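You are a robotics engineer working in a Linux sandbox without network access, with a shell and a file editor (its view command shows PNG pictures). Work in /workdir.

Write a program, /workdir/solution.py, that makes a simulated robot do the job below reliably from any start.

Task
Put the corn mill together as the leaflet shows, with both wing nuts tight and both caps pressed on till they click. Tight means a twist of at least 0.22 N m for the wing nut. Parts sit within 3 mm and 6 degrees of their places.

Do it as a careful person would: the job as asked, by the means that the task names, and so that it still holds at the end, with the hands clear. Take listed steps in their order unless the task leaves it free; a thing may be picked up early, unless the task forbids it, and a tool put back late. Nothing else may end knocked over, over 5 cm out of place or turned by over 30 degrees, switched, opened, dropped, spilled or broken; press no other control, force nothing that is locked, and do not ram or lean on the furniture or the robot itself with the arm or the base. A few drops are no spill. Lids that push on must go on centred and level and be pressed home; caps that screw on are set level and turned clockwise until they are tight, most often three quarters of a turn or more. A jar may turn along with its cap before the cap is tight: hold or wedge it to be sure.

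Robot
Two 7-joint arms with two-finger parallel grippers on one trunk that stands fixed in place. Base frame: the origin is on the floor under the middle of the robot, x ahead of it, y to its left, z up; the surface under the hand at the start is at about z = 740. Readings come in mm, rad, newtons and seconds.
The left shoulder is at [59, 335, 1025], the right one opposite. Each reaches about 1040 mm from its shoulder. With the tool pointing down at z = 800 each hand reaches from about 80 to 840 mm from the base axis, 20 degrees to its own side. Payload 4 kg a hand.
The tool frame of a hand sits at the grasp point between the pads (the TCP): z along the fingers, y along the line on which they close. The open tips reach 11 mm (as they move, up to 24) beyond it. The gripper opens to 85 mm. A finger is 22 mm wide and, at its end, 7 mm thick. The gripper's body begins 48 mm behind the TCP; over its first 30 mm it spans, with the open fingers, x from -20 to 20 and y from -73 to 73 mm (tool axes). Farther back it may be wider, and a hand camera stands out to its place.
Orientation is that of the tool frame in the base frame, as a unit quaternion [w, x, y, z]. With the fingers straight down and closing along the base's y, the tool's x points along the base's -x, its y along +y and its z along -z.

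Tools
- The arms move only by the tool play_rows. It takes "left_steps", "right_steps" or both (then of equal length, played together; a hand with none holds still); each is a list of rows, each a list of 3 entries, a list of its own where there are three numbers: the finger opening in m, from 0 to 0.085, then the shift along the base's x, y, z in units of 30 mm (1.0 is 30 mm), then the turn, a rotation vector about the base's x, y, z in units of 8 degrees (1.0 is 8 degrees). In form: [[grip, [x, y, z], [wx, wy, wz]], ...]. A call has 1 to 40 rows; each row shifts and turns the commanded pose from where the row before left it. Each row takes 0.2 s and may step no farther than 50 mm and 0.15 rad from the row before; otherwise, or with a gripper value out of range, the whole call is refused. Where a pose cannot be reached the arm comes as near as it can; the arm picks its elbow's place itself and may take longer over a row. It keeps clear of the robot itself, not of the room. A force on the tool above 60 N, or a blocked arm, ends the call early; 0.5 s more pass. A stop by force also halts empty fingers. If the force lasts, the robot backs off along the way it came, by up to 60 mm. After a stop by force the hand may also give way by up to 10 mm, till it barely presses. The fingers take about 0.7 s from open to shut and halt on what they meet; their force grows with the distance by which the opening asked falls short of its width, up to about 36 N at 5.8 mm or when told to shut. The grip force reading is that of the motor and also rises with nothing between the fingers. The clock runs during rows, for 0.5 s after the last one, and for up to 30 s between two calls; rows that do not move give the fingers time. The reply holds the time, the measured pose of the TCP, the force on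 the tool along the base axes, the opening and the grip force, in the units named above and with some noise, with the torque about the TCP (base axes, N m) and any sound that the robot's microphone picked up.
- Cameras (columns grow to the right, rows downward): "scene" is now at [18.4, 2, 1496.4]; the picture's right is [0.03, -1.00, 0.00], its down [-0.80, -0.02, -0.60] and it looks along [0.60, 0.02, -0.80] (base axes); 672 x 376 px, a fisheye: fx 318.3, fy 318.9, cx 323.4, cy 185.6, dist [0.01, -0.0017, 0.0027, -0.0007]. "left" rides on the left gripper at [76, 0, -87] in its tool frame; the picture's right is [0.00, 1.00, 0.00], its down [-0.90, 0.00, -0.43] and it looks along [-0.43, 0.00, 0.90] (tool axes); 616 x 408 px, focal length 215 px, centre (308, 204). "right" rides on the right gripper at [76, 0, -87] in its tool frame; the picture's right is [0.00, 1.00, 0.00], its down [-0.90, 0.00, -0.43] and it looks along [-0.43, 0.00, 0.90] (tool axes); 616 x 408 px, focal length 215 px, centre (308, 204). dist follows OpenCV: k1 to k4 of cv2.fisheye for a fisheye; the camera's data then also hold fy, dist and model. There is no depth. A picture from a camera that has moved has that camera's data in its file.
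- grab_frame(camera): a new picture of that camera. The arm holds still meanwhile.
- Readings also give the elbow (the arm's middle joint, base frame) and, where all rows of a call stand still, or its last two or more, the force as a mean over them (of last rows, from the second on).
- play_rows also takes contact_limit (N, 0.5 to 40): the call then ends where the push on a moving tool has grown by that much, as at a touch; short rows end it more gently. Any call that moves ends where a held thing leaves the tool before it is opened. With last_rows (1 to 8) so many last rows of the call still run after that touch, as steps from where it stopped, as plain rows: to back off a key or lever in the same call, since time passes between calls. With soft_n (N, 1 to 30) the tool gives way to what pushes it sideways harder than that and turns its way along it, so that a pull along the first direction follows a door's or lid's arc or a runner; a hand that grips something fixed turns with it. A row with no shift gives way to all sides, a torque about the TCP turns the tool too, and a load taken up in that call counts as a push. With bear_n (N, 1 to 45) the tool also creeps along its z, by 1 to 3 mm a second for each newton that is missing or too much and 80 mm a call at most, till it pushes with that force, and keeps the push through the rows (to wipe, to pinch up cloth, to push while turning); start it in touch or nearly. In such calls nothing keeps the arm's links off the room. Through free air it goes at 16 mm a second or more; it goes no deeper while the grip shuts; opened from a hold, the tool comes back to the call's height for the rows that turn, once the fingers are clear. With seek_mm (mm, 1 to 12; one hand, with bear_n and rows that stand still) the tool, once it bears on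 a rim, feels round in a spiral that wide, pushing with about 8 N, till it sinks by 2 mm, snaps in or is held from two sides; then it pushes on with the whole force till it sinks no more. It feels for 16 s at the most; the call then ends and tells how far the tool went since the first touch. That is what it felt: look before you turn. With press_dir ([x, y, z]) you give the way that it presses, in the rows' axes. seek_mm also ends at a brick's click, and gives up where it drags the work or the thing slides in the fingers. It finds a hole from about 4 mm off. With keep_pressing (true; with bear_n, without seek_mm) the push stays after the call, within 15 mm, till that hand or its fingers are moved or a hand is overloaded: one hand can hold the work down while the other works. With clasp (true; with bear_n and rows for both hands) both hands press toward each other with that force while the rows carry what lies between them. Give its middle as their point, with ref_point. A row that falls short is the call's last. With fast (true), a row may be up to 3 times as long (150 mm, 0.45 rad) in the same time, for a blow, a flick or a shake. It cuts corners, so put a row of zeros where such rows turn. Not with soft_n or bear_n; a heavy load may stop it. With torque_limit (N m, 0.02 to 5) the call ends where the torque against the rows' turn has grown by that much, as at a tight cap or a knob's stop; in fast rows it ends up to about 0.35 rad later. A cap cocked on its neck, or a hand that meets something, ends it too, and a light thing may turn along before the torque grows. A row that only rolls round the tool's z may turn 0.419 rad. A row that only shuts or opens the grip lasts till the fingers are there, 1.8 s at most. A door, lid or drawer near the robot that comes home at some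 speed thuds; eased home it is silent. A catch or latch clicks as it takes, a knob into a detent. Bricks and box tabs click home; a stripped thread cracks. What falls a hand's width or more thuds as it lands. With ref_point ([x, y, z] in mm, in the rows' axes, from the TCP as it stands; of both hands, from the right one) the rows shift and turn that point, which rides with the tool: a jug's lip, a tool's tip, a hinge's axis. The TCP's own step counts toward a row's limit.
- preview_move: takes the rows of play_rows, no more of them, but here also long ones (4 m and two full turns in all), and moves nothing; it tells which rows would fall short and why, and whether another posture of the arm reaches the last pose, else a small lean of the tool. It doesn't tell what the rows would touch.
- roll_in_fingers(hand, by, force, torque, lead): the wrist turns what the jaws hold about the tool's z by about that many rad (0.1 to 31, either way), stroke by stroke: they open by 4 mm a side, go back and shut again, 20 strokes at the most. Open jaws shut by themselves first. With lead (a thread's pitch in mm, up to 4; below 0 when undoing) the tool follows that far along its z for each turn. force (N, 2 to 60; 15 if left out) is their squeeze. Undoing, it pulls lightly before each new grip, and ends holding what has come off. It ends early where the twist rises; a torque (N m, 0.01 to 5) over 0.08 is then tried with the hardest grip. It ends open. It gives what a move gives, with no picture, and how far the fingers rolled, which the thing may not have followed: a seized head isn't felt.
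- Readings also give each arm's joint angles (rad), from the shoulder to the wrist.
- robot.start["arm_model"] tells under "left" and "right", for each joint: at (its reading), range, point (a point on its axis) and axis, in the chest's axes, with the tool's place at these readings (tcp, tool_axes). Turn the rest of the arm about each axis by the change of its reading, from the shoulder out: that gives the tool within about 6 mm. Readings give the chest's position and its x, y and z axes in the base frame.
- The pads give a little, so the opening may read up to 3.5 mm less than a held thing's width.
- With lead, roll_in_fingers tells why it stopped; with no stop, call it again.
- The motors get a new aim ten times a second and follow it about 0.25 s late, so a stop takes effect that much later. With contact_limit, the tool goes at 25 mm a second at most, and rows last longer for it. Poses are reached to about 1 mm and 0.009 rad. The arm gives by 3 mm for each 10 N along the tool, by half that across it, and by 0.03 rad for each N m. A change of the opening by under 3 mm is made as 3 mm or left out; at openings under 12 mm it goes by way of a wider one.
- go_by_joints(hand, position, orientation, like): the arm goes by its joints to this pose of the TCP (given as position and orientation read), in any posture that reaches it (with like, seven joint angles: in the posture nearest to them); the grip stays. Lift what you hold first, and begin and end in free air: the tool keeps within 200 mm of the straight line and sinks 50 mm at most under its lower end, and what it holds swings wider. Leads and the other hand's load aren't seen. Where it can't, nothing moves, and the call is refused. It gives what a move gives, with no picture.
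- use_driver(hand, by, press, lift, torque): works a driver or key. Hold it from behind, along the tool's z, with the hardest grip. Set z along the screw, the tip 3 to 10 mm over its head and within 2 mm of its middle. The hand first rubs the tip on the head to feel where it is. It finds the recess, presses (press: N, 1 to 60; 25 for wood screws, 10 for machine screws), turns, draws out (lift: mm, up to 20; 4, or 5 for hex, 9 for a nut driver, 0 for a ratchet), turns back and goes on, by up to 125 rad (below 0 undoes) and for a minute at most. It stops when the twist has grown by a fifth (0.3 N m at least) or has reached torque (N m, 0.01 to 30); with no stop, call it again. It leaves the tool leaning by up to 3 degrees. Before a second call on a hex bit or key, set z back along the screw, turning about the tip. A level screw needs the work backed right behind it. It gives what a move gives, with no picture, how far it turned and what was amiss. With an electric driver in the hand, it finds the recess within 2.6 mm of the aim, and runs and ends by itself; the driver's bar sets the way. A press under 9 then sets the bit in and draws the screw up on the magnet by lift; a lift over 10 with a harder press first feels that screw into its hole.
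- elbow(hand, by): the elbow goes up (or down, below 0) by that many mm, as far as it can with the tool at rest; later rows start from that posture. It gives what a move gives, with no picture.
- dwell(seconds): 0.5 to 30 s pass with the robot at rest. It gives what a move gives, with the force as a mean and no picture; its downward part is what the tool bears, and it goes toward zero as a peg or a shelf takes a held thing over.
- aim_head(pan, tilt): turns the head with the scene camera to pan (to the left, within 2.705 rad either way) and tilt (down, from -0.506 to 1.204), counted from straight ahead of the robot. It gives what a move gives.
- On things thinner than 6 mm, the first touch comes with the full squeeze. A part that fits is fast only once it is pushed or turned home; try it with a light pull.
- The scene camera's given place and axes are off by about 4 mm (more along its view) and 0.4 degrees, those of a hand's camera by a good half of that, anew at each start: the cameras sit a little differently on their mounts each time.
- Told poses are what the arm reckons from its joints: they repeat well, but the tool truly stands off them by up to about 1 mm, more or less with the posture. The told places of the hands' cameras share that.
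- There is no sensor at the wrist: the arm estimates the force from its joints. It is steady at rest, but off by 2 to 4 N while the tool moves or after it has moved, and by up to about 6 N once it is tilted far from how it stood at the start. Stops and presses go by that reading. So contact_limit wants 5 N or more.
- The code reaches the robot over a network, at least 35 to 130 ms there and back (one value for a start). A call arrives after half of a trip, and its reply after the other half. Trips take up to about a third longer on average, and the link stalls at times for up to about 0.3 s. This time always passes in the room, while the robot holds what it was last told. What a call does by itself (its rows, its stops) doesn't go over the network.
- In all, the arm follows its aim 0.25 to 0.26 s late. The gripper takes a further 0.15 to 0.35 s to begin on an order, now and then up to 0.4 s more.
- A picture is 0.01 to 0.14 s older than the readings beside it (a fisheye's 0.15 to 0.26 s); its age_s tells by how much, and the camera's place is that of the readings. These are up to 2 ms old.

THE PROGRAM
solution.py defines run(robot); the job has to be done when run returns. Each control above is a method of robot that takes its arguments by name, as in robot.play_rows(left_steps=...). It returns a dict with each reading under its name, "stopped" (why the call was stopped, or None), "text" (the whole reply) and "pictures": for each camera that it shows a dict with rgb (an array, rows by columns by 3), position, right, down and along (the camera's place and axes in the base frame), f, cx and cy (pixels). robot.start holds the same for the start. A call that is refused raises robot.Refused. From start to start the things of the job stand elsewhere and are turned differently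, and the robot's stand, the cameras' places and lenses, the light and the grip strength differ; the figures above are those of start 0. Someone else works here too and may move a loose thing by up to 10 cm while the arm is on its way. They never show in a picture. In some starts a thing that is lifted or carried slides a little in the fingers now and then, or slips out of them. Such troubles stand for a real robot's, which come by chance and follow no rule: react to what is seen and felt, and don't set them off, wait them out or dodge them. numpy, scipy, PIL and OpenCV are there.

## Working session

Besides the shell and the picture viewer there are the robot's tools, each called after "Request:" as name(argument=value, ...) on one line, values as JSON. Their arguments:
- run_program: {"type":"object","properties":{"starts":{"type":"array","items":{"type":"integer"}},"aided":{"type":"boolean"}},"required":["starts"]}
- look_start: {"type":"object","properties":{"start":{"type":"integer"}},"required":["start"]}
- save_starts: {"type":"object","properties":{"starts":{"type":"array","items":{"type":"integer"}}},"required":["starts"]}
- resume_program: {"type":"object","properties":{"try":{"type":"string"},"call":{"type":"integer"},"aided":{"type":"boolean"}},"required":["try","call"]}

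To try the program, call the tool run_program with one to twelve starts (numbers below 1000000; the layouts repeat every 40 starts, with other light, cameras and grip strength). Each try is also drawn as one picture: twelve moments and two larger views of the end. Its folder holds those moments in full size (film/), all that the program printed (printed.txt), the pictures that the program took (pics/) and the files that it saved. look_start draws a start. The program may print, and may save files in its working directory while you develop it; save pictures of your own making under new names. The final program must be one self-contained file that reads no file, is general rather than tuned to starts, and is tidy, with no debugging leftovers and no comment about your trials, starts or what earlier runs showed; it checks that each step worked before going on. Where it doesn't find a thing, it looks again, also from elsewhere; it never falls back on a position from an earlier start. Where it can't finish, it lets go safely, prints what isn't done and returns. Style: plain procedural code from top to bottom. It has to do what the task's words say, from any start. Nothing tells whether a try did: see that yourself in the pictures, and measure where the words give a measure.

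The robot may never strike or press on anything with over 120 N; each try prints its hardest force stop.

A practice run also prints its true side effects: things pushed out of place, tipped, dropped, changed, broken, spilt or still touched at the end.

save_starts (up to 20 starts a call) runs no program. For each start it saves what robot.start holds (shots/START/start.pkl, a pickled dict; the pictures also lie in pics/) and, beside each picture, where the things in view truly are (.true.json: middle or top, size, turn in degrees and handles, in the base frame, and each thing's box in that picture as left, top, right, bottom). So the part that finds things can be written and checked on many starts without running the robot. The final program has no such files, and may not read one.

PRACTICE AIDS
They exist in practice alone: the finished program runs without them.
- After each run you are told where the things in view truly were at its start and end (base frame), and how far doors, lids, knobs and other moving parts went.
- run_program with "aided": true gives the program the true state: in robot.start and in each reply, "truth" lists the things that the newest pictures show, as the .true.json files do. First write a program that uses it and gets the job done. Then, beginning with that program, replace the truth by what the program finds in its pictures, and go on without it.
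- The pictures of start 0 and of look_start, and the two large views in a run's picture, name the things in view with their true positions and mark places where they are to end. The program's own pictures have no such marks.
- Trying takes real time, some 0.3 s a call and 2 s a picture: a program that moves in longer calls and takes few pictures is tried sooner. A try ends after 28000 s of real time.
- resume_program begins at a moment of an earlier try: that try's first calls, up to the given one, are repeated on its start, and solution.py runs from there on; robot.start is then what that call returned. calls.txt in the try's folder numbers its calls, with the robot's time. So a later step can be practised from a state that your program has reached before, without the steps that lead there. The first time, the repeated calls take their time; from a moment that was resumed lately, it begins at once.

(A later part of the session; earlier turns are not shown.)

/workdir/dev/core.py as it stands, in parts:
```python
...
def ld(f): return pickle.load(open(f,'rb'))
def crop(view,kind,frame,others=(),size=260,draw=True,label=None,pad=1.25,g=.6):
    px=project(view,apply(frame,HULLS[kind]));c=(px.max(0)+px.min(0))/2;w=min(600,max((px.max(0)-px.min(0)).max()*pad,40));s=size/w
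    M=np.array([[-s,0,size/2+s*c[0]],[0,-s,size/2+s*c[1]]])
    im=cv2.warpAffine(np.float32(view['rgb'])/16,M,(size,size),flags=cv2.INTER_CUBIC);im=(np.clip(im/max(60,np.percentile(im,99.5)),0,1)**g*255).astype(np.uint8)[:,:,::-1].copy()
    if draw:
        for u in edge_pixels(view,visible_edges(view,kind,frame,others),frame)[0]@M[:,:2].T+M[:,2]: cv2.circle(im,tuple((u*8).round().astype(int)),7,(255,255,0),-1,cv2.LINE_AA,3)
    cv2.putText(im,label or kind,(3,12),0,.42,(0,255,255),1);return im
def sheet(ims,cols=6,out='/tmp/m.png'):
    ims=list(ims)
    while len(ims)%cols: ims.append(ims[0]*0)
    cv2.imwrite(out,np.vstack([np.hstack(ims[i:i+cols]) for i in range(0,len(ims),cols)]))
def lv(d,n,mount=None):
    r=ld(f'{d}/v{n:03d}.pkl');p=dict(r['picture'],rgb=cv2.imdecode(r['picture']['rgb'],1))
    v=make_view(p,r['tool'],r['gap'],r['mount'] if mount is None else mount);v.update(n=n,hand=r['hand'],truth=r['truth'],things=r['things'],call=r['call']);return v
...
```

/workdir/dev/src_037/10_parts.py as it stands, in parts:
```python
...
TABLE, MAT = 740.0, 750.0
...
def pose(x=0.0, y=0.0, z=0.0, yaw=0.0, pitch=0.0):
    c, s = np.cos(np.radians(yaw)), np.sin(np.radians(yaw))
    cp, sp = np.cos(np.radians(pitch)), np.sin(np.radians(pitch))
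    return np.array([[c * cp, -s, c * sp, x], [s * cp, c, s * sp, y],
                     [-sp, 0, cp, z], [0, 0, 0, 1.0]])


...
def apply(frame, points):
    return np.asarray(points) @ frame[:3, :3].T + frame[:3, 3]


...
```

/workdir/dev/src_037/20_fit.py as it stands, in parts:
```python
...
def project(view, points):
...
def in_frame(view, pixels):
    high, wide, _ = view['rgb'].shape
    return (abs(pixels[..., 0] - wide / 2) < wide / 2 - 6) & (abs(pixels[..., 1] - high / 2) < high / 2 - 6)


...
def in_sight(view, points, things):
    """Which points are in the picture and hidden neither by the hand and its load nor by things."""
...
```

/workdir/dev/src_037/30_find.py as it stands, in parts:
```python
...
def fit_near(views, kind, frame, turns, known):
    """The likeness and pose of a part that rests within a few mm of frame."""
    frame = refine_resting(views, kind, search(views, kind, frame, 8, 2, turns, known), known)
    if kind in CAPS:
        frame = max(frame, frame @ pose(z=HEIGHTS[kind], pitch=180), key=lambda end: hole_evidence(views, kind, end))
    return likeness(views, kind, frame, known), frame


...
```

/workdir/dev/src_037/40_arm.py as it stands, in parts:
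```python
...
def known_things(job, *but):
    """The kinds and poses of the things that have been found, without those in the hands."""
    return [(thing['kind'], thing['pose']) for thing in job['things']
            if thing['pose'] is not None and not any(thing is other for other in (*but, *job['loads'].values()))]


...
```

```bash
cd /workdir/dev; for r in /workdir/runs/0[23]*; do grep -H -m3 "RESULT washer" $r/log.txt 2>/dev/null | sed 's/.*runs.//; s/.log.txt:RESULT washer//' | uniq -w 28; done | head -50; sed -n 100,215p src/10_parts.py
```

```text
027_start10 first [120. -38. 1.] tilt 180 z [750.0, 752.0] view 112
027_start12 first [ 199. -171. 8.] tilt 0 z [757.0, 759.0] view 86
027_start12 MISSED [47. 23. 17.] tilt 180 z [766.0, 768.0] view 100
027_start13 first [ 169. -218. 8.] tilt 0 z [757.0, 759.0] view 112
027_start14 MISSED [-97. 1. 17.] tilt 0 z [766.0, 768.0] view 122
027_start14 second [ 217. -135. 1.] tilt 0 z [750.0, 752.0] view 134
027_start15 MISSED [-98. 0. 139.] tilt 0 z [888.0, 889.0] view 133
027_start16 first [-139. 51. 1.] tilt 0 z [750.0, 752.0] view 123
027_start3 first [ 200. -170. 8.] tilt 0 z [757.0, 759.0] view 118
027_start3 MISSED [98. -0. 82.] tilt 10 z [830.0, 834.0] view 132
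027_start8 first [ 162. -243. 8.] tilt 0 z [757.0, 759.0] view 127
028_start40 good [ 104. -134. 1.] tilt 0 views 15
028_start40 good [ 103. -133. 1.] tilt 0 views 6
028_start40 good [ 108. -134. 1.] tilt 0 views 6
028_start41 good [ 200. -170. 8.] tilt 0 views 6
028_start42 good [169. -77. 1.] tilt 0 views 9
028_start42 good [171. -79. 1.] tilt 0 views 6
028_start42 good [170. -78. 1.] tilt 0 views 6
028_start45 good [ 201. -170. 8.] tilt 0 views 6
028_start45 good [ 250. -172. 8.] tilt 0 views 6
028_start46 good [ 201. -170. 8.] tilt 0 views 6
028_start46 good [150. -58. 1.] tilt 180 views 6
028_start46 good [151. -53. 1.] tilt 180 views 6
028_start47 WRONG [-56. -26. 21.] tilt 0 views 33
028_start47 good [218. -59. 1.] tilt 180 views 6
028_start47 good [222. -61. 1.] tilt 180 views 6
028_start49 good [ 201. -169. 8.] tilt 0 views 6
028_start49 good [ 252. -170. 8.] tilt 0 views 6
028_start51 good [ 199. -173. 8.] tilt 0 views 6
028_start51 good [ 261. -172. 4.] tilt 28 views 6
028_start53 good [ 114. -171. 1.] tilt 0 views 6
028_start53 good [ 112. -172. 1.] tilt 0 views 6
028_start53 WRONG [ 110. -171. 1.] tilt 0 views 18
028_start56 good [ 202. -169. 8.] tilt 0 views 6
028_start59 good [ 216. -184. 1.] tilt 180 views 12
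035_start83 good [ 97. 0. 149.] tilt 0 views 9
035_start84 good [ 171. -150. 1.] tilt 180 views 6
035_start84 good [ 167. -149. 1.] tilt 180 views 6
035_start84 good [ 162. -151. 1.] tilt 180 views 6
035_start88 good [ 215. -250. 8.] tilt 0 views 6
035_start90 good [-98. -0. 149.] tilt 0 views 6
035_start90 good [ 98. 0. 149.] tilt 0 views 6
035_start92 good [-83. -8. 149.] tilt 0 views 6
035_start92 good [ 251. -171. 8.] tilt 0 views 6
035_start94 good [ 203. -170. 8.] tilt 0 views 6
035_start95 WRONG [-14. -78. 1.] tilt 180 views 31
035_start95 good [ 242. -188. 8.] tilt 0 views 26
035_start95 WRONG [-20. -89. 1.] tilt 180 views 56
035_start98 good [ 202. -170. 8.] tilt 0 views 6

def block(long, wide, z0, z1, x=0.0, y=0.0):
    return slab(oblong(long, wide, x, y), z0, z1)


def wing(side):
    root, belly, tip = (oblong(long, 3.8, side * x) for long, x in ((4, 6.5), (10.4, 13.6), (6, 13.9)))
    return [slab(root, 2.2, 14.9, belly), slab(belly, 14.9, 19.8, tip)]


def hole(shape):
    return dict(shape, hole=True)


POST_X, PIN_X, WEIGHT_X = 98.0, 90.0, -48.0
OCTAGON = [(115.5, -30), (115.5, 30), (60, 61.5), (-60, 61.5),
           (-115.5, 30), (-115.5, -30), (-60, -61.5), (60, -61.5)]

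# The mat's rails, pegs, socket and rest as (x, y, long, wide, high) in its own frame.
RAILS = [(-50, -170, 8, 44, 7), (90, -170, 8, 44, 7), (200, -170, 8, 30, 7), (250, -170, 8, 30, 7)]
SOCKET = (170, 50, 20, 20, 17)
FIXTURES = [*RAILS, (-85, -110, 7, 7, 9), (-35, -110, 7, 7, 9), (20, -110, 7, 7, 10), SOCKET,
            (230, 50, 7, 7, 11), (285, 50, 7, 7, 11), (335, 50, 7, 7, 10), (235, -30, 5, 5, 9),
            (320, -30, 8, 30, 15)]

# Each part from the middle of its foot; a hole cuts the shapes that come before it.
SHAPES = {
    'base': [slab(OCTAGON, 0, 15.4), rod(23, 15.4, 22), block(19.7, 19.7, 22, 31),
             rod(3.9, 15.4, 164.5, POST_X), rod(3.9, 15.4, 164.5, -POST_X)],
    'pan': [rod(76, 0, 36), hole(rod(73, 3, 37)), hole(rod(24.6, -1, 3.01))],
    'bed stone': [rod(49.8, 0, 23.5), rod(12.8, 23.5, 38), hole(rod(7.3, 10, 39))],
    'bush': [rod(11, 12, 20), rod(6.7, 0, 12), hole(rod(5.2, -1, 21))],
    'spindle': [rod(4.9, 0, 110), block(12, 12, 20, 37.5), block(7, 7, 110, 132.5),
                rod(2.8, 132.5, 143.5)],
    'runner stone': [rod(49.9, 0, 23.5), rod(27.3, 23.5, 38), hole(rod(21.2, -1, 39)),
                     rod(13.2, 24, 38), block(44, 8, 24, 38), hole(block(12.8, 12.8, -1, 39))],
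    'worm': [rod(9.6, 0, 30), hole(rod(5.3, -1, 31))],
    'hopper': [rod(52, 44, 60), rod(32, 14, 44, top=51.5), rod(32, 0, 14), hole(rod(49, 44, 61)),
               hole(rod(29, 14, 44.01, top=49)), hole(rod(29, -1, 14.01))],
    'tube': [rod(8.9, 0, 122), hole(rod(4.9, -1, 123))],
    'bridge': [block(228, 32, 0, 10), hole(rod(7.3, -1, 11)),
               hole(rod(4.6, -1, 11, POST_X)), hole(rod(4.6, -1, 11, -POST_X))],
    'washer': [rod(8, 0, 1.6), hole(rod(4.3, -1, 3))],
    'wing nut': [*wing(1), *wing(-1), rod(8.2, 0, 11.8), hole(rod(4.7, -1, 12))],
    'crank': [block(148, 13.8, 15.2, 22, 26), rod(15.6, 11.7, 33.8, WEIGHT_X), rod(11, 0, 22),
              rod(3.9, 22, 66.5, PIN_X), rod(2.3, 66.5, 75, PIN_X), hole(block(7.4, 7.4, -1, 23))],
    'black cap': [rod(10.1, 0, 15)],
    'grip': [rod(11.7, 1, 43.2), hole(rod(4.2, -1, 45))],
    'blue cap': [rod(7.1, 0, 12.6)],
    'mat': [block(868, 315, TABLE - MAT, 0, y=-60)],
    'fixtures': [block(long, wide, 0, high, x, y) for x, y, long, wide, high in FIXTURES],
    'post': [rod(3.9, 110, 164.5)],
}
SOLIDS = {kind: [shape for shape in SHAPES[kind] if 'hole' not in shape] for kind in SHAPES}


def shape_distance(shape, points):
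    z0, z1 = shape['z']
    z = points[..., 2]
    if 'r' in shape:
        flat = np.sqrt((points[..., 0] - shape['x']) ** 2 + points[..., 1] ** 2)
        flat = flat - np.interp(z, shape['z'], shape['r'])
    else:
        share = np.clip((z - z0) / (z1 - z0), 0, 1)
        flat = np.max([points[..., 0] * a + points[..., 1] * b - low - (high - low) * share
                       for (a, b), (low, high) in zip(shape['normals'], shape['offsets'])], 0)
    return np.maximum(flat, np.maximum(z0 - z, z - z1))


def part_distance(kind, points):
    """About how far points of the part's frame are from it; below 0 inside."""
    distance = np.inf
    for shape in SHAPES[kind]:
        if 'hole' in shape:
            distance = np.maximum(distance, -shape_distance(shape, points))
        else:
            distance = np.minimum(distance, shape_distance(shape, points))
    return distance


def contour(shape, z, spacing, most=36):
    """Points round a shape at the height z, with their outward normals."""
    if 'r' in shape:
        radius = np.interp(z, shape['z'], shape['r'])
        count = int(np.clip(2 * np.pi * radius / spacing, 12, 2 * most))
        angles = np.arange(count) * 2 * np.pi / count
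        normals = np.c_[np.cos(angles), np.sin(angles)]
        points = normals * radius + [shape['x'], 0]
    else:
        points, normals = [], []
        low, high = shape['corners']
        corners = low + (high - low) * np.interp(z, shape['z'], (0, 1))
        for a, b, normal in zip(corners, np.roll(corners, -1, 0), shape['normals']):
            count = int(np.clip(length(b - a) / spacing, 4, most))
            points += [a + (b - a) * (i + 1) / (count + 1) for i in range(count)]
            normals += [normal] * count
    return np.c_[points, np.full(len(points), z)], np.c_[normals, np.zeros(len(points))]


def level_edges(kind):
    """Points and directions of the edges that are level when the part stands."""
    heights = sorted({round(z, 1) for shape in SHAPES[kind] for z in shape['z']})
    found = []
    for shape, z in itertools.product(SHAPES[kind], heights):
        if shape['z'][0] <= z <= shape['z'][1]:
            points, normals = contour(shape, z, 1.8)
            inside = sum(part_distance(kind, points + a * normals + b * UP) < 0
                         for a in (-0.4, 0.4) for b in (-0.15, 0.15))
            found.append(np.c_[points, np.cross(UP, normals)][inside % 2 == 1])
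    return np.unique(np.vstack(found).round(3), axis=0)


def upright_edges(kind, eye):
    """Corners and flanks of the part's solids, as seen from eye in its frame."""
    found = [np.zeros((0, 6))]
    for solid in SOLIDS[kind]:
```

```bash
cd /workdir/dev; sed -n 1,235p src/30_find.py
```

```text
# ---------------------------------------------------------------- finding the parts

# raised: height of its foot over the mat; period: the turn after which it looks the same
# (0 if round); usual: the match of a true fit; circles: telling ones, as (radius, height).
Look = collections.namedtuple('Look', 'count colour raised period usual circles')
LOOKS = {
    'base': Look(1, 'red', 0, 180, 0.65, [(23, 22), (40, 15)]),
    'bridge': Look(1, 'red', 7, 180, 0.75, [(7.3, 10), (16, 10)]),
    'crank': Look(1, 'red', 0, 360, 0.65, [(11, 22)]),
    'pan': Look(1, None, 0, 0, 0.65, [(75, 36), (24.6, 2)]),
    'hopper': Look(1, None, 0, 0, 0.65, [(51, 60), (29, 5)]),
    'runner stone': Look(1, None, 0, 180, 0.65, [(50, 23.5), (21.2, 38)]),
    'bed stone': Look(1, None, 0, 0, 0.7, [(50, 23.5), (7.3, 38)]),
    'tube': Look(2, 'black', 0, 0, 0.7, [(9, 122), (9, 60)]),
    'worm': Look(1, 'green', 0, 0, 0.53, [(10, 28)]),
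    'blue cap': Look(1, 'blue', 0, 0, 0.73, [(7.1, 8)]),
    'black cap': Look(1, 'black', 0, 0, 0.78, [(10, 8)]),
    'grip': Look(1, 'brown', 0, 0, 0.68, [(12, 44)]),
    'bush': Look(2, 'brown', 0, 0, 0.66, [(11, 20)]),
    'wing nut': Look(2, 'brown', 0, 180, 0.48, [(8.2, 11)]),
    'spindle': Look(1, None, 0, 90, 0.4, []),
    'washer': Look(2, None, 7, 0, 0.58, [(8, 1.6), (4.3, 1.6)]),
}

# The rolls at which a part comes to rest when it has fallen over.
ROLLS = {'wing nut': (90, 128), 'bush': (72, 90, 180), 'worm': (90,), 'grip': (90,),
         'black cap': (90,), 'blue cap': (90,), 'tube': (90,), 'spindle': (90,)}

# Which of the mat's fixtures are made for which parts: the first places to look at.
HOLDERS = {'bridge': [(20, -170)], 'washer': [(200, -170), (250, -170)],
           'tube': [(230, 50), (285, 50)], 'spindle': [(170, 50)],
           'bush': [(-85, -110), (-35, -110)], 'worm': [(20, -110)], 'grip': [(335, 50)]}
MAT_CLOUD = np.vstack([contour(shape, shape['z'][1], 2, 300)[0] for shape in SHAPES['mat'] + SHAPES['fixtures']])
CELL = 2.0
FAIR, SURE = 0.55, 0.85
METALS = ('bush', 'wing nut')
SLENDER = ('spindle', 'tube')
CAPS = ('black cap', 'blue cap')
SMALL = ('bush', 'worm', 'wing nut', 'grip', *CAPS)


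def colour_map(view, colour):
    """From 0 to 1, how much each pixel has the colour; the bright pixels count as white."""
    if colour not in view['fields']:
        rgb = np.float32(view['rgb']) / 16
        pixels = rgb[::4, ::4].reshape(-1, 3)
        pixels = pixels[pixels.max(1) < 250]
        white = np.median(pixels[pixels.sum(1) >= np.percentile(pixels.sum(1), 75)], 0)
        r, g, b = cv2.split(np.log((rgb + 8) / (white + 8)))
        margin = {'red': lambda: np.minimum(r - 2 * g + b, r - g) - 0.2,
                  'brown': lambda: np.minimum(np.minimum(g - b - 0.2, r - g + 0.05), 2 * g - b - r + 0.25),
                  'green': lambda: np.minimum(g - r - 0.15, g - b),
                  'blue': lambda: np.minimum(b - g - 0.22, g - r),
                  'black': lambda: (cv2.morphologyEx(r, cv2.MORPH_BLACKHAT, np.ones((71, 71))) - 0.6) / 3
                  }[colour]()
        view['fields'][colour] = packed(np.clip(margin / 0.15, 0, 1))
    return view['fields'][colour]


def colour_share(view, kind, frame, others=()):
    """How much of the part's place in the picture has its colour."""
    points = apply(frame, HULLS[kind][::len(HULLS[kind]) // 60 + 1] * 0.8)
    points = points[in_sight(view, points, others)]
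    return sample(colour_map(view, LOOKS[kind].colour), project(view, points)).sum() / max(len(points), 5)


def likeness(views, kind, frame, others=()):
    """About 1 where the pictures show the part at this pose; glare may hide a metal's colour."""
    score = match(views, kind, frame, others) / LOOKS[kind].usual
    if LOOKS[kind].colour:
        least = 0.7 if kind in METALS else 0.2
        score *= min(1.0, least + 2 * max(colour_share(view, kind, frame, others) for view in views))
    return score


def outlook(view, points):
    """How well a view is placed to show points: near, from above and past the hand."""
    pixels, to_eye = project(view, points), view['camera'][:3, 3] - points
    free = in_frame(view, pixels) & ((pixels[..., 1] < 245) | (view['tool'] is None))
    return free * (view['focal'][0] * to_eye[..., 2] / length(to_eye) ** 2) ** 2


def best_views(views, kind, place, roll=0):
    ends = np.array([place, place + (10 if roll else HEIGHTS[kind]) * UP])
    return sorted(views, key=lambda view: -outlook(view, ends).min())[:3 if LOOKS[kind].circles else 5]


def slender_places(views, kind, region, roll):
    """The places in region (x0, y0, x1, y1), best first, with a thin part's flanks."""
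    fits = []
    for place in itertools.product(*(np.arange(region[i] + 25, region[i + 2], 60) for i in (0, 1)), [MAT]):
        near = best_views(views, kind, np.array(place), roll)
        frame = resting(kind, place, MAT, roll)
        frame = search(near, kind, frame, 30, 3, range(0, 180, 4)) if roll else search(near, kind, frame, 30, 2)
        fits.append((likeness(near, kind, frame), np.r_[middle_of(kind, frame)[:2], MAT]))
    return [place for _, place in sorted(fits, key=lambda fit: -fit[0])]


def circle_score(view, kind, radius, plane):
    """For a grid of middles, how well a view shows a level circle with the part's colour."""
    pixels = project(view, plane)
    reach = int(radius / CELL) + 3
    v, u = np.mgrid[-reach:reach + 1, -reach:reach + 1]
    ring = np.exp(-(np.hypot(u, v) - radius / CELL) ** 2 / 1.2)
    kernel = ring / ring.sum() * np.exp(2j * np.arctan2(v, u))
    field = edge_directions(contrast_image(sample(view['rgb'], pixels)))
    score = cv2.filter2D(field[..., 0], -1, kernel.real) + cv2.filter2D(field[..., 1], -1, kernel.imag)
    if not LOOKS[kind].colour:
        return score
    side = round(0.85 * radius / CELL) * 2 + 1
    share = cv2.blur(sample(colour_map(view, LOOKS[kind].colour), pixels), (side, side))
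    return (score + 0.3) * (share + (0.4 if kind in METALS else 0.1))


def circle_scores(views, kind, feet):
    """For a grid of places, how well the pictures show the part's circles and colour there."""
    total, weights = np.zeros(feet.shape[:2]), np.full(feet.shape[:2], 0.03)
    for view, (radius, height) in itertools.product(views, LOOKS[kind].circles):
        eye = view['camera'][:3, 3]
        near = abs(feet[0, :, 1] - eye[1]) < eye[2] - MAT
        if near.any():
            plane = feet[:, near] + height * UP
            weight = outlook(view, plane)
            total[:, near] += weight * circle_score(view, kind, radius, plane)
            weights[:, near] += weight
    return total / weights


def colour_scores(views, kind, feet):
    """For a grid of places, how much the pictures show the part's colour just over them."""
    plane = feet + 8 * UP
    weights = [outlook(view, plane) for view in views]
    shares = [sample(colour_map(view, LOOKS[kind].colour), project(view, plane)) for view in views]
    return cv2.GaussianBlur(np.sum(np.multiply(weights, shares), 0) / (sum(weights) + 0.03), (0, 0), 3)


def peak_places(views, kind, region, scores):
    """The places in region (x0, y0, x1, y1), best first, that get the highest scores."""
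    x, y = np.mgrid[region[0]:region[2]:CELL, region[1]:region[3]:CELL]
    feet = np.dstack([x, y, np.full_like(x, MAT + LOOKS[kind].raised)])
    score = np.maximum(scores(views, kind, feet), scores(views, kind, feet + (TABLE - MAT) * UP))
    peaks = (score == cv2.dilate(score, np.ones((11, 11)))) & (score > 0.04)
    return feet[peaks][np.argsort(-score[peaks])]


def depth_within(place, kind, frame):
    """How far a place lies within a thing's footprint."""
    footprint = cv2.convexHull(np.float32(apply(frame, HULLS[kind])[:, :2]))
    return cv2.pointPolygonTest(footprint, (float(place[0]), float(place[1])), True)


def is_taken(place, known):
    return any(depth_within(place, *thing) > -4 for thing in known)


def refine_resting(views, kind, frame, others, free=5.0, height=0.0):
    """Like refine, for a part that may shift by free and turn on what it rests on."""
    lying = is_lying(frame)
    turn = 2 * free if lying or LOOKS[kind].period else 0
    slack = [free, free, max(height, 0.5 * lying), 3 * lying, 0, turn]
    return refine(views, kind, frame, slack, others, pose(*middle_of(kind, frame), heading_of(frame)), (3, 2, 1.5))


def colour_search(views, kind, place, span):
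    """The pose near place at which a long part covers most of its colour."""
    line = np.arange(-span, span + 0.01, 4)
    shifts = place + np.array([(x, y, 0) for x in line for y in line])
    hull = HULLS[kind][HULLS[kind][:, 2] < 35][::3] * [0.94, 0.8, 1]
    best = (-1.0, None)
    for yaw in range(0, LOOKS[kind].period, 4):
        points = apply(pose(yaw=yaw), hull) + shifts[:, None]
        shares = sum(sample(colour_map(view, LOOKS[kind].colour), project(view, points)).mean(1) for view in views)
        if shares.max() > best[0]:
            best = (shares.max(), pose(*shifts[shares.argmax()], yaw))
    return best[1]


def hole_evidence(views, kind, frame):
    """Over 0 if views of the foot of a cap at this pose show its dark hole; on its side, under 0 if they show none."""
    rings = [apply(frame, contour(rod(radius, 0, 1), 0, 2)[0]) for radius in (1.3, 2.6, 0.65 * RADII[kind])]
    evidence, least = 0.0, -0.15 * (frame[2, 2] > -0.8)
    for view in views:
        facing = unit(frame[:3, 3] - view['camera'][:3, 3]) @ frame[:3, 2]
        if facing > 0.5 and in_sight(view, rings[-1], []).all():
            *inner, outer = (np.log(sample(view['rgb'], project(view, ring)).mean(1) + 0.05) for ring in rings)
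            evidence += np.clip(np.percentile(outer, 20) - np.min(inner) - 0.15, least, 0.2)
    return evidence


def fit_near(views, kind, frame, turns, known):
    """The likeness and pose of a part that rests within a few mm of frame."""
    frame = refine_resting(views, kind, search(views, kind, frame, 8, 2, turns, known), known)
    if kind in CAPS:
        frame = max(frame, frame @ pose(z=HEIGHTS[kind], pitch=180), key=lambda end: hole_evidence(views, kind, end))
    return likeness(views, kind, frame, known), frame


def best_fit(fits):
    return max(fits, key=lambda fit: fit[0])


def is_over(fixtures, place, margin):
    """If a place in the mat's frame is over one of the fixtures, or nearly."""
    return any(abs(place[0] - x) < long / 2 + margin and abs(place[1] - y) < wide / 2 + margin
               for x, y, long, wide, _ in fixtures)


def levels_at(kind, place, mat):
    """The heights at which a part may rest: on the mat or its rails, or on the table beside it."""
    depth = np.inf if mat is None else depth_within(place, 'mat', mat)
    railed = is_over(RAILS, apply(inverse(mat), place), 8) if kind == 'washer' else depth > 0
    return {level for level, possible in ((MAT, depth > -15), (MAT + LOOKS[kind].raised, railed),
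                                          (TABLE, depth < 10)) if possible}


def fit_askew(views, kind, fit, known):
    """The better of a fit and the same part raised or tipped, as it is when it rests on something."""
    if is_lying(fit[1]):
        return fit
    slack = [4, 4, 4, 6, 6, 6 * bool(LOOKS[kind].period)]
    frame = refine(views, kind, fit[1], slack, known, pose(*middle_of(kind, fit[1])), (5, 4, 3, 3, 2, 2, 1.5))
    lift = abs(apply(frame, HULLS[kind]) - apply(fit[1], HULLS[kind]))[:, 2].max()
    score = likeness(views, kind, frame, known)
    note('      askew', kind, fit[0], score, lift, frame)  # DBG
    return (score, frame) if lift > 2.5 and score > fit[0] + 0.15 and lowest(kind, frame) > TABLE - 2 else fit


def fit_resting(views, kind, place, known, mat, rolls=(0,)):
    """Like fit_near, for a part turned any way, on the mat or beside it."""
    fits = []
    for level, roll in itertools.product(levels_at(kind, place, mat), rolls):
        frame = resting(kind, place, level, roll)
        turns = range(0, 360 if roll % 180 else LOOKS[kind].period or 1, 4 if roll and kind in SLENDER else 15)
```

```bash
cd /workdir/dev; grep -n "^Look\|^LOOKS" -A22 src/10_parts.py | cut -d- -f2- | head -40; grep -n "^def " src/20_fit.py src/50_survey.py src/70_fit_on.py src/80_fasten.py | cut -d: -f3 | tr '\n' ' '
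```

```text
def packed(image) def make_view(picture, tool=None, gap=85.0, mount=np.eye(4)) def project(view, points) def in_frame(view, pixels) def sample(image, pixels) def in_sight(view, points, things) def visible_edges(view, kind, frame, others=()) def edge_pixels(view, edges, frame) def contrast_image(rgb) def edge_directions(image) def edge_field(view, blur) def edge_scores(view, edges, frame, shifts, blur) def match(views, kind, frame, others=()) def edge_offsets(view, pixels, across, reach) def edge_equations(view, edges, frame, pivot, reach) def group_edges(view, group, frame, others) def refine(views, kind, frame, slack, others=(), axes=None, reaches=(4, 3, 2, 2, 1.5, 1.5), riders=()) def search(views, kind, frame, span, step, turns=(0,), others=(), lifts=(0,), blur=1.2) def fit_mount(views, kind, frame) def things_of(job, kind) def look_at(job, hand, target, distance, yaws, slants=(10, 20, 30)) def look_round(job, target, distance) def facing_robot(frame) def find_base(job, views) def look_over(job, hand) def around(place, span) def find_mat(views, base) def find_loose_parts(job, views) def on_holders(job, mat) def survey(job) def fitted_things(job, *kinds) def guide_of(job, step) def on_loose_spindle(job, step) def seat_pose(job, step, height) def hover_height(job, step) def carry_along(things, before, after) def measure_group(job, things, views, slack, followers=()) def measure_base(job, views) def find_lean(job) def crank_group(job) def measure_crank(job, views) def find_crank(job) def measure_mill(job, step, views) def mill_has_moved(job, hand, views) def follow_load(job, hand, view, floor=TABLE) def load_pose(job, hand) def load_height(job, hand) def tool_for(job, hand, step, spin, height) def easiest_spin(job, hand, step) def bring_over(job, hand, step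) def end_height(step) def is_down(job, hand, step) def lower(job, hand, step, spin, keep_aside=0) def peck(job, hand, step, spin) def twist(job, hand, swing) def work_down(job, hand, step, spin) def set_true(job, hand, step) def slide_on(job, hand, step) def is_on_seat(job, hand, step, thing) def count_as_fitted(job, step, thing) def has_fallen_home(thing) def leave_on_seat(job, hand, step) def easiest_slant(job, point) def roll(job, hand, by, sink=0.0, **options) def twist_reading(job, hand) def tighten(job, hand) def measure_nut(job, hand, nut) def screw_down(job, nut) def swing_plan(job, turn) def swing_crank(job) def clicks(job) def press_cap(job, cap, most=45) def snap_on(job, cap) 
```

```bash
cd /workdir/dev; sed -n 235,300p src/30_find.py; sed -n 1,45p src/50_survey.py; W=170 ./st 035_start95 11 45 | grep -v "#\|plan" | tail -22
```

```text
        turns = range(0, 360 if roll % 180 else LOOKS[kind].period or 1, 4 if roll and kind in SLENDER else 15)
        if RADII[kind] > 90:
            frame, turns = colour_search(views[:2], kind, frame[:3, 3], 52), (-4, -2, 0, 2, 4)
            frame = search(views, kind, frame, 30, 3, turns, known)
        fits.append(fit_near(views, kind, frame, turns, known))
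    return best_fit(fits)


def identify(views, kind, place, known, mat, rolls):
    """Like fit_resting, with a likeness of 0 where another kind of part fits better."""
    views = best_views(views, kind, place, rolls[0])
    score, frame = fit_resting(views, kind, place, known, mat, rolls)
    rivals = [other for other in LOOKS if other != kind and LOOKS[other].colour == LOOKS[kind].colour == 'brown']
    if score > FAIR and any(fit_resting(views, other, place, known, mat)[0] > score for other in rivals):
        return 0.0, frame
    return score, frame


def is_open_ground(kind, place):
    """If a place in the mat's frame is on the table, and off the fixtures and pictures that look like the part."""
    alike, behind = FIXTURES[len(RAILS):] if kind == 'washer' else [SOCKET], 150 if kind == 'spindle' else np.inf
    return HULLS['mat'][:, 1].min() - 40 < place[1] < behind and not is_over(alike, place, 2)


def likely_places(views, kind, region, mat, roll):
    """Places in region (x0, y0, x1, y1) to try, best first, each with a credit for how usual it is."""
    if mat is not None and not roll:
        for holder in HOLDERS.get(kind, []):
            x, y, z = apply(mat, [*holder, 0])
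            if region[0] < x < region[2] and region[1] < y < region[3]:
                yield np.array([x, y, z]), 0.2
    if kind in SLENDER and (roll or not LOOKS[kind].circles):
        places = slender_places(views, kind, region, roll)
    else:
        places = peak_places(views, kind, region, colour_scores if roll else circle_scores)
    for place in places:
        if mat is None or is_open_ground(kind, apply(inverse(mat), place)):
            yield place, -0.1 if roll else 0.0


def distinct_fits(kind, fits, count):
    """The best count of the fits that are not in each other's way."""
    chosen = []
    for score, frame in sorted(fits, key=lambda fit: -fit[0]):
        if not is_taken(middle_of(kind, frame), [(kind, other) for _, other in chosen]):
            chosen.append((score, frame))
    return chosen[:count]


def find_parts(views, kind, count, region, known, mat=None, fallen=()):
    """The fits of up to count parts of a kind, standing or at the fallen rolls, apart from known things."""
    fits = []
    for rolls in filter(None, [(0,), fallen]):
        places = (likely for likely in likely_places(views, kind, region, mat, rolls[0])
                  if not is_taken(likely[0], known))
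        for place, credit in itertools.islice(places, count + (3 if rolls[0] else 7)):
            score, frame = identify(views, kind, place, known, mat, rolls)
            note('   try', kind, place[:2], round(score, 2), frame)  # DBG
            if score > FAIR and not is_taken(middle_of(kind, frame), known):
                fits = distinct_fits(kind, [*fits, (score + credit, frame)], count)
            if len(fits) == count and fits[-1][0] > SURE:
                return fits
    return fits


# ---------------------------------------------------------------- looking round

def things_of(job, kind):
    return [thing for thing in job['things'] if thing['kind'] == kind]


def look_at(job, hand, target, distance, yaws, slants=(10, 20, 30)):
    """A list with a view of target from the first easy pose, empty if there is none."""
    tools = [eye_pose(target, distance, SIDES[hand] * yaw, lean, slant)
             for yaw in yaws for slant in slants for lean in (0, -15, 15, -30, 30)
             if -30 < slant - lean - CAMERA_LEAN < 1]
    cloud = obstacles(job)
    tools = [tool for tool in tools if tool[2, 3] > MAT + 0.62 * distance and clearance(cloud, tool, 85) > 25]
    costs = [strain(job['arms'][hand], tool) + 0.05 * i for i, tool in enumerate(tools)]
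    if min(costs, default=np.inf) == np.inf:
        return []
    use_hand(job, hand)
    goal = tools[np.argmin(costs)]
    travel(job, hand, goal, None if job['loads'][hand] else 85.0)
    return [photograph(job, hand)] if length((tool_now(job, hand) - goal)[:3, 3]) < 60 else []


def look_round(job, target, distance):
    """Views of a point of the mill, slantwise from two sides that are about at a right angle."""
    views, side = [], 45
    for hand, _ in itertools.product(hands_in_turn(job), range(2)):
        if len(views) < 2:
            side = (yaw_of(views[0]['tool']) if views else side) + 90
            yaws = SIDES[hand] * (side + np.array([0, 180, -20, 160, 20, 200]))
            views += look_at(job, hand, target, distance, yaws, (40, 25))
    if not views:
        raise Trouble('no hand gets a view of the mill')
    return views


def facing_robot(frame):
    """Of a pose and its half turn, the one whose x points to the robot's right."""
    return frame @ pose(yaw=180 * (yaw_of(frame) > 0))


def find_base(job, views):
    """The base's rough pose from the views, or from new ones of the head's camera."""
    for pan in (0.15, -0.3, 0.6, None):
   seek washer [368.76 87.66 750. ] [98, 99, 100] (0.7357 <303.3 71.5 763.8 yaw -178.7 tilt 17.1>)
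      closer [101, 102, 103] 1.354 <303.0 71.6 750.0> 0.4678 <306.5 70.6 767.5 yaw 135.5 tilt 37.0>
      on guide 0.1152 <513.6 197.3 922.8 yaw -85.0>
   seek washer [558.04 104.18 750. ] [104, 105, 106] (0.9184 <722.3 -44.4 740.0>) (0.1152 <513.6 197.3 922.8 yaw -85.0 tilt 0.0>)
      closer [107, 108] 0.5909 <728.1 -48.4 740.0> 0.5909 <728.1 -48.4 740.0 yaw 0.0 tilt 0.0>
   seek washer [ 385.28 -101.62 750. ] [109, 110, 111] (0.7154 <410.1 71.8 750.0>) (0.4351 <498.5 -92.4 784.9 yaw 135.6 tilt 29.3>)
      closer [112, 113, 114] 0.3436 <407.6 69.4 750.0> 0.3436 <407.6 69.4 750.0 yaw 0.0 tilt 0.0>
   seek washer [574.56 -85.1 750. ] [115, 116, 117] (0.7261 <582.1 -65.5 767.2 yaw -10.0 tilt 27.5>) (0.5883 <735.8 14.2 740.0>)
      closer [118, 119, 120] 0.4991 <586.1 -69.7 750.0> 0.6561 <583.4 -65.2 770.8 yaw -127.4 tilt 8.7>
      closer [121, 122] 0.5893 <737.4 14.8 740.0> 0.5893 <737.4 14.8 740.0 yaw 0.0 tilt 0.0>
   seek washer [352.24 276.94 750. ] [123, 124, 125] (0.2874 <241.4 273.2 742.6 yaw -87.1 tilt 24.2>) (0.247 <244.5 234.1 744.9 yaw -141.3 tilt 21.1>)
RESULT washer WRONG [-14. -78. 1.] tilt 180 views 31
   sight washer [126] 0.82 [0.48] <580.6 -70.4 770.8 yaw -127.4 tilt 8.7> [-2.77 -5.21 0. ]
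      askew washer 0.6545 0.6674 1.947 <582.8 -69.2 771.9 yaw -127.6 tilt 6.5>
   sight washer [126, 127] 0.65 [0.37 0.39] <582.5 -68.5 770.8 yaw -127.4 tilt 8.7> [1.86 1.84 0. ]
   nip 128 0.3266 0.4412 <579.1 -70.9 770.8 yaw -127.4 tilt 8.7> 40.2
   sight washer [129] 0.79 [0.46] <576.5 -59.3 770.8 yaw -127.4 tilt 8.7> [-5.96 9.21 0. ]
      askew washer 0.7152 0.6785 3.685 <575.2 -60.3 767.7 yaw -127.1 tilt 6.0>
   sight washer [129, 130] 0.72 [0.51 0.32] <576.5 -60.8 770.8 yaw -127.4 tilt 8.7> [-0.07 -1.43 0. ]
   sight washer [131] 0.85 [0.49] <569.6 -68.0 770.8 yaw -127.4 tilt 8.7> [-6.86 -7.28 0. ]
      askew washer 0.8123 0.7725 0.7772 <570.4 -68.7 770.9 yaw -127.3 tilt 13.0>
   sight washer [131, 132] 0.81 [0.5 0.44] <570.9 -68.5 770.8 yaw -127.4 tilt 8.7> [ 1.25 -0.42 0. ]
```

```bash
cd /workdir/dev; W=190 ./st 035_start95 11 45 | grep -v "#\|plan" | head -18 | tail -11; cat > /tmp/a.py <<'E'
exec(open('/workdir/dev/core.py').read())
d='/workdir/runs/035_start95'
job=ld(d+'/ck11_2.pkl')[0]
c=apply(job['base']['pose'],[-14,-78,0]);f=pose(*c[:2],MAT);print(c)
ims=[]
for n in range(94,125):
    v=lv(d,n)
    if in_frame(v,project(v,c[None]))[0] and in_sight(v,c[None],known_things(job))[0]:
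        s,g=fit_near([v],'washer',f,(0,),known_things(job))
        ims.append(crop(v,'washer',g,known_things(job),size=200,pad=4,draw=False,label='%d %.2f'%(n,s)))
sheet(ims[:12],6)
E
python3 /tmp/a.py; grep -n "def match" -B32 -A10 src/20_fit.py | cut -d- -f2-
```

```text
TROUBLE the washer slipped out of the fingers 94
== step 11 washer call 287 t 566.5
   seek washer [446.54 61.07 750. ] [95, 96, 97] (0.3741 <541.0 7.1 897.8 yaw 98.5 tilt 36.9>) (0.2315 <486.0 46.6 772.4 yaw 135.8 tilt 28.0>)
   seek washer [368.76 87.66 750. ] [98, 99, 100] (0.7357 <303.3 71.5 763.8 yaw -178.7 tilt 17.1>)
      closer [101, 102, 103] 1.354 <303.0 71.6 750.0> 0.4678 <306.5 70.6 767.5 yaw 135.5 tilt 37.0>
      on guide 0.1152 <513.6 197.3 922.8 yaw -85.0>
   seek washer [558.04 104.18 750. ] [104, 105, 106] (0.9184 <722.3 -44.4 740.0>) (0.1152 <513.6 197.3 922.8 yaw -85.0 tilt 0.0>)
      closer [107, 108] 0.5909 <728.1 -48.4 740.0> 0.5909 <728.1 -48.4 740.0 yaw 0.0 tilt 0.0>
   seek washer [ 385.28 -101.62 750. ] [109, 110, 111] (0.7154 <410.1 71.8 750.0>) (0.4351 <498.5 -92.4 784.9 yaw 135.6 tilt 29.3>)
      closer [112, 113, 114] 0.3436 <407.6 69.4 750.0> 0.3436 <407.6 69.4 750.0 yaw 0.0 tilt 0.0>
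   seek washer [574.56 -85.1 750. ] [115, 116, 117] (0.7261 <582.1 -65.5 767.2 yaw -10.0 tilt 27.5>) (0.5883 <735.8 14.2 740.0>)
[438.77 109.04 750.  ]
    return pixels, unit(along) @ [[0, -1], [1, 0]]


def contrast_image(rgb):
    """Brightness and two colour differences, on a scale that shade changes little."""
    mix = np.float32([[0.33, 0.34, 0.33], [0.8, -0.8, 0], [0.3, 0.3, -0.6]])
    return cv2.transform(cv2.log(rgb + np.float32(0.1)), mix)


def edge_directions(image):
    """For each pixel, how clearly an edge runs there and its doubled angle."""
    gx = cv2.Scharr(image, -1, 1, 0, scale=1 / 32)
    gy = cv2.Scharr(image, -1, 0, 1, scale=1 / 32)
    xx, yy, xy = (np.einsum('ijc,ijc->ij', a, b) for a, b in ((gx, gx), (gy, gy), (gx, gy)))
    return np.dstack([xx - yy, 2 * xy]) / (xx + yy + 0.04 ** 2)[..., None]


def edge_field(view, blur):
    if blur not in view['fields']:
        field = edge_directions(contrast_image(np.float32(view['rgb']) / 4096))
        view['fields'][blur] = packed(cv2.GaussianBlur(field, (0, 0), blur))
    return view['fields'][blur]


def edge_scores(view, edges, frame, shifts, blur):
    """For each shift of the part, or of its points one by one, the summed agreement of its edges with the picture."""
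    across = edge_pixels(view, edges, frame)[1]
    doubled = np.c_[across[:, 0] ** 2 - across[:, 1] ** 2, 2 * across[:, 0] * across[:, 1]]
    pixels = project(view, apply(frame, edges[:, :3]) + shifts.reshape(len(shifts), -1, 3))
    return np.einsum('spc,pc->s', sample(edge_field(view, blur), pixels), doubled)


113:def match(views, kind, frame, others=()):
    """From 0 to 1: how well the pictures show the part at this pose."""
    total, count = 0.0, 0
    for view in views:
        edges = visible_edges(view, kind, frame, others)
        total += edge_scores(view, edges, frame, np.zeros((1, 3)), 0.5)[0]
        count += len(edges)
    return total / max(count, 12)


def edge_offsets(view, pixels, across, reach):
```

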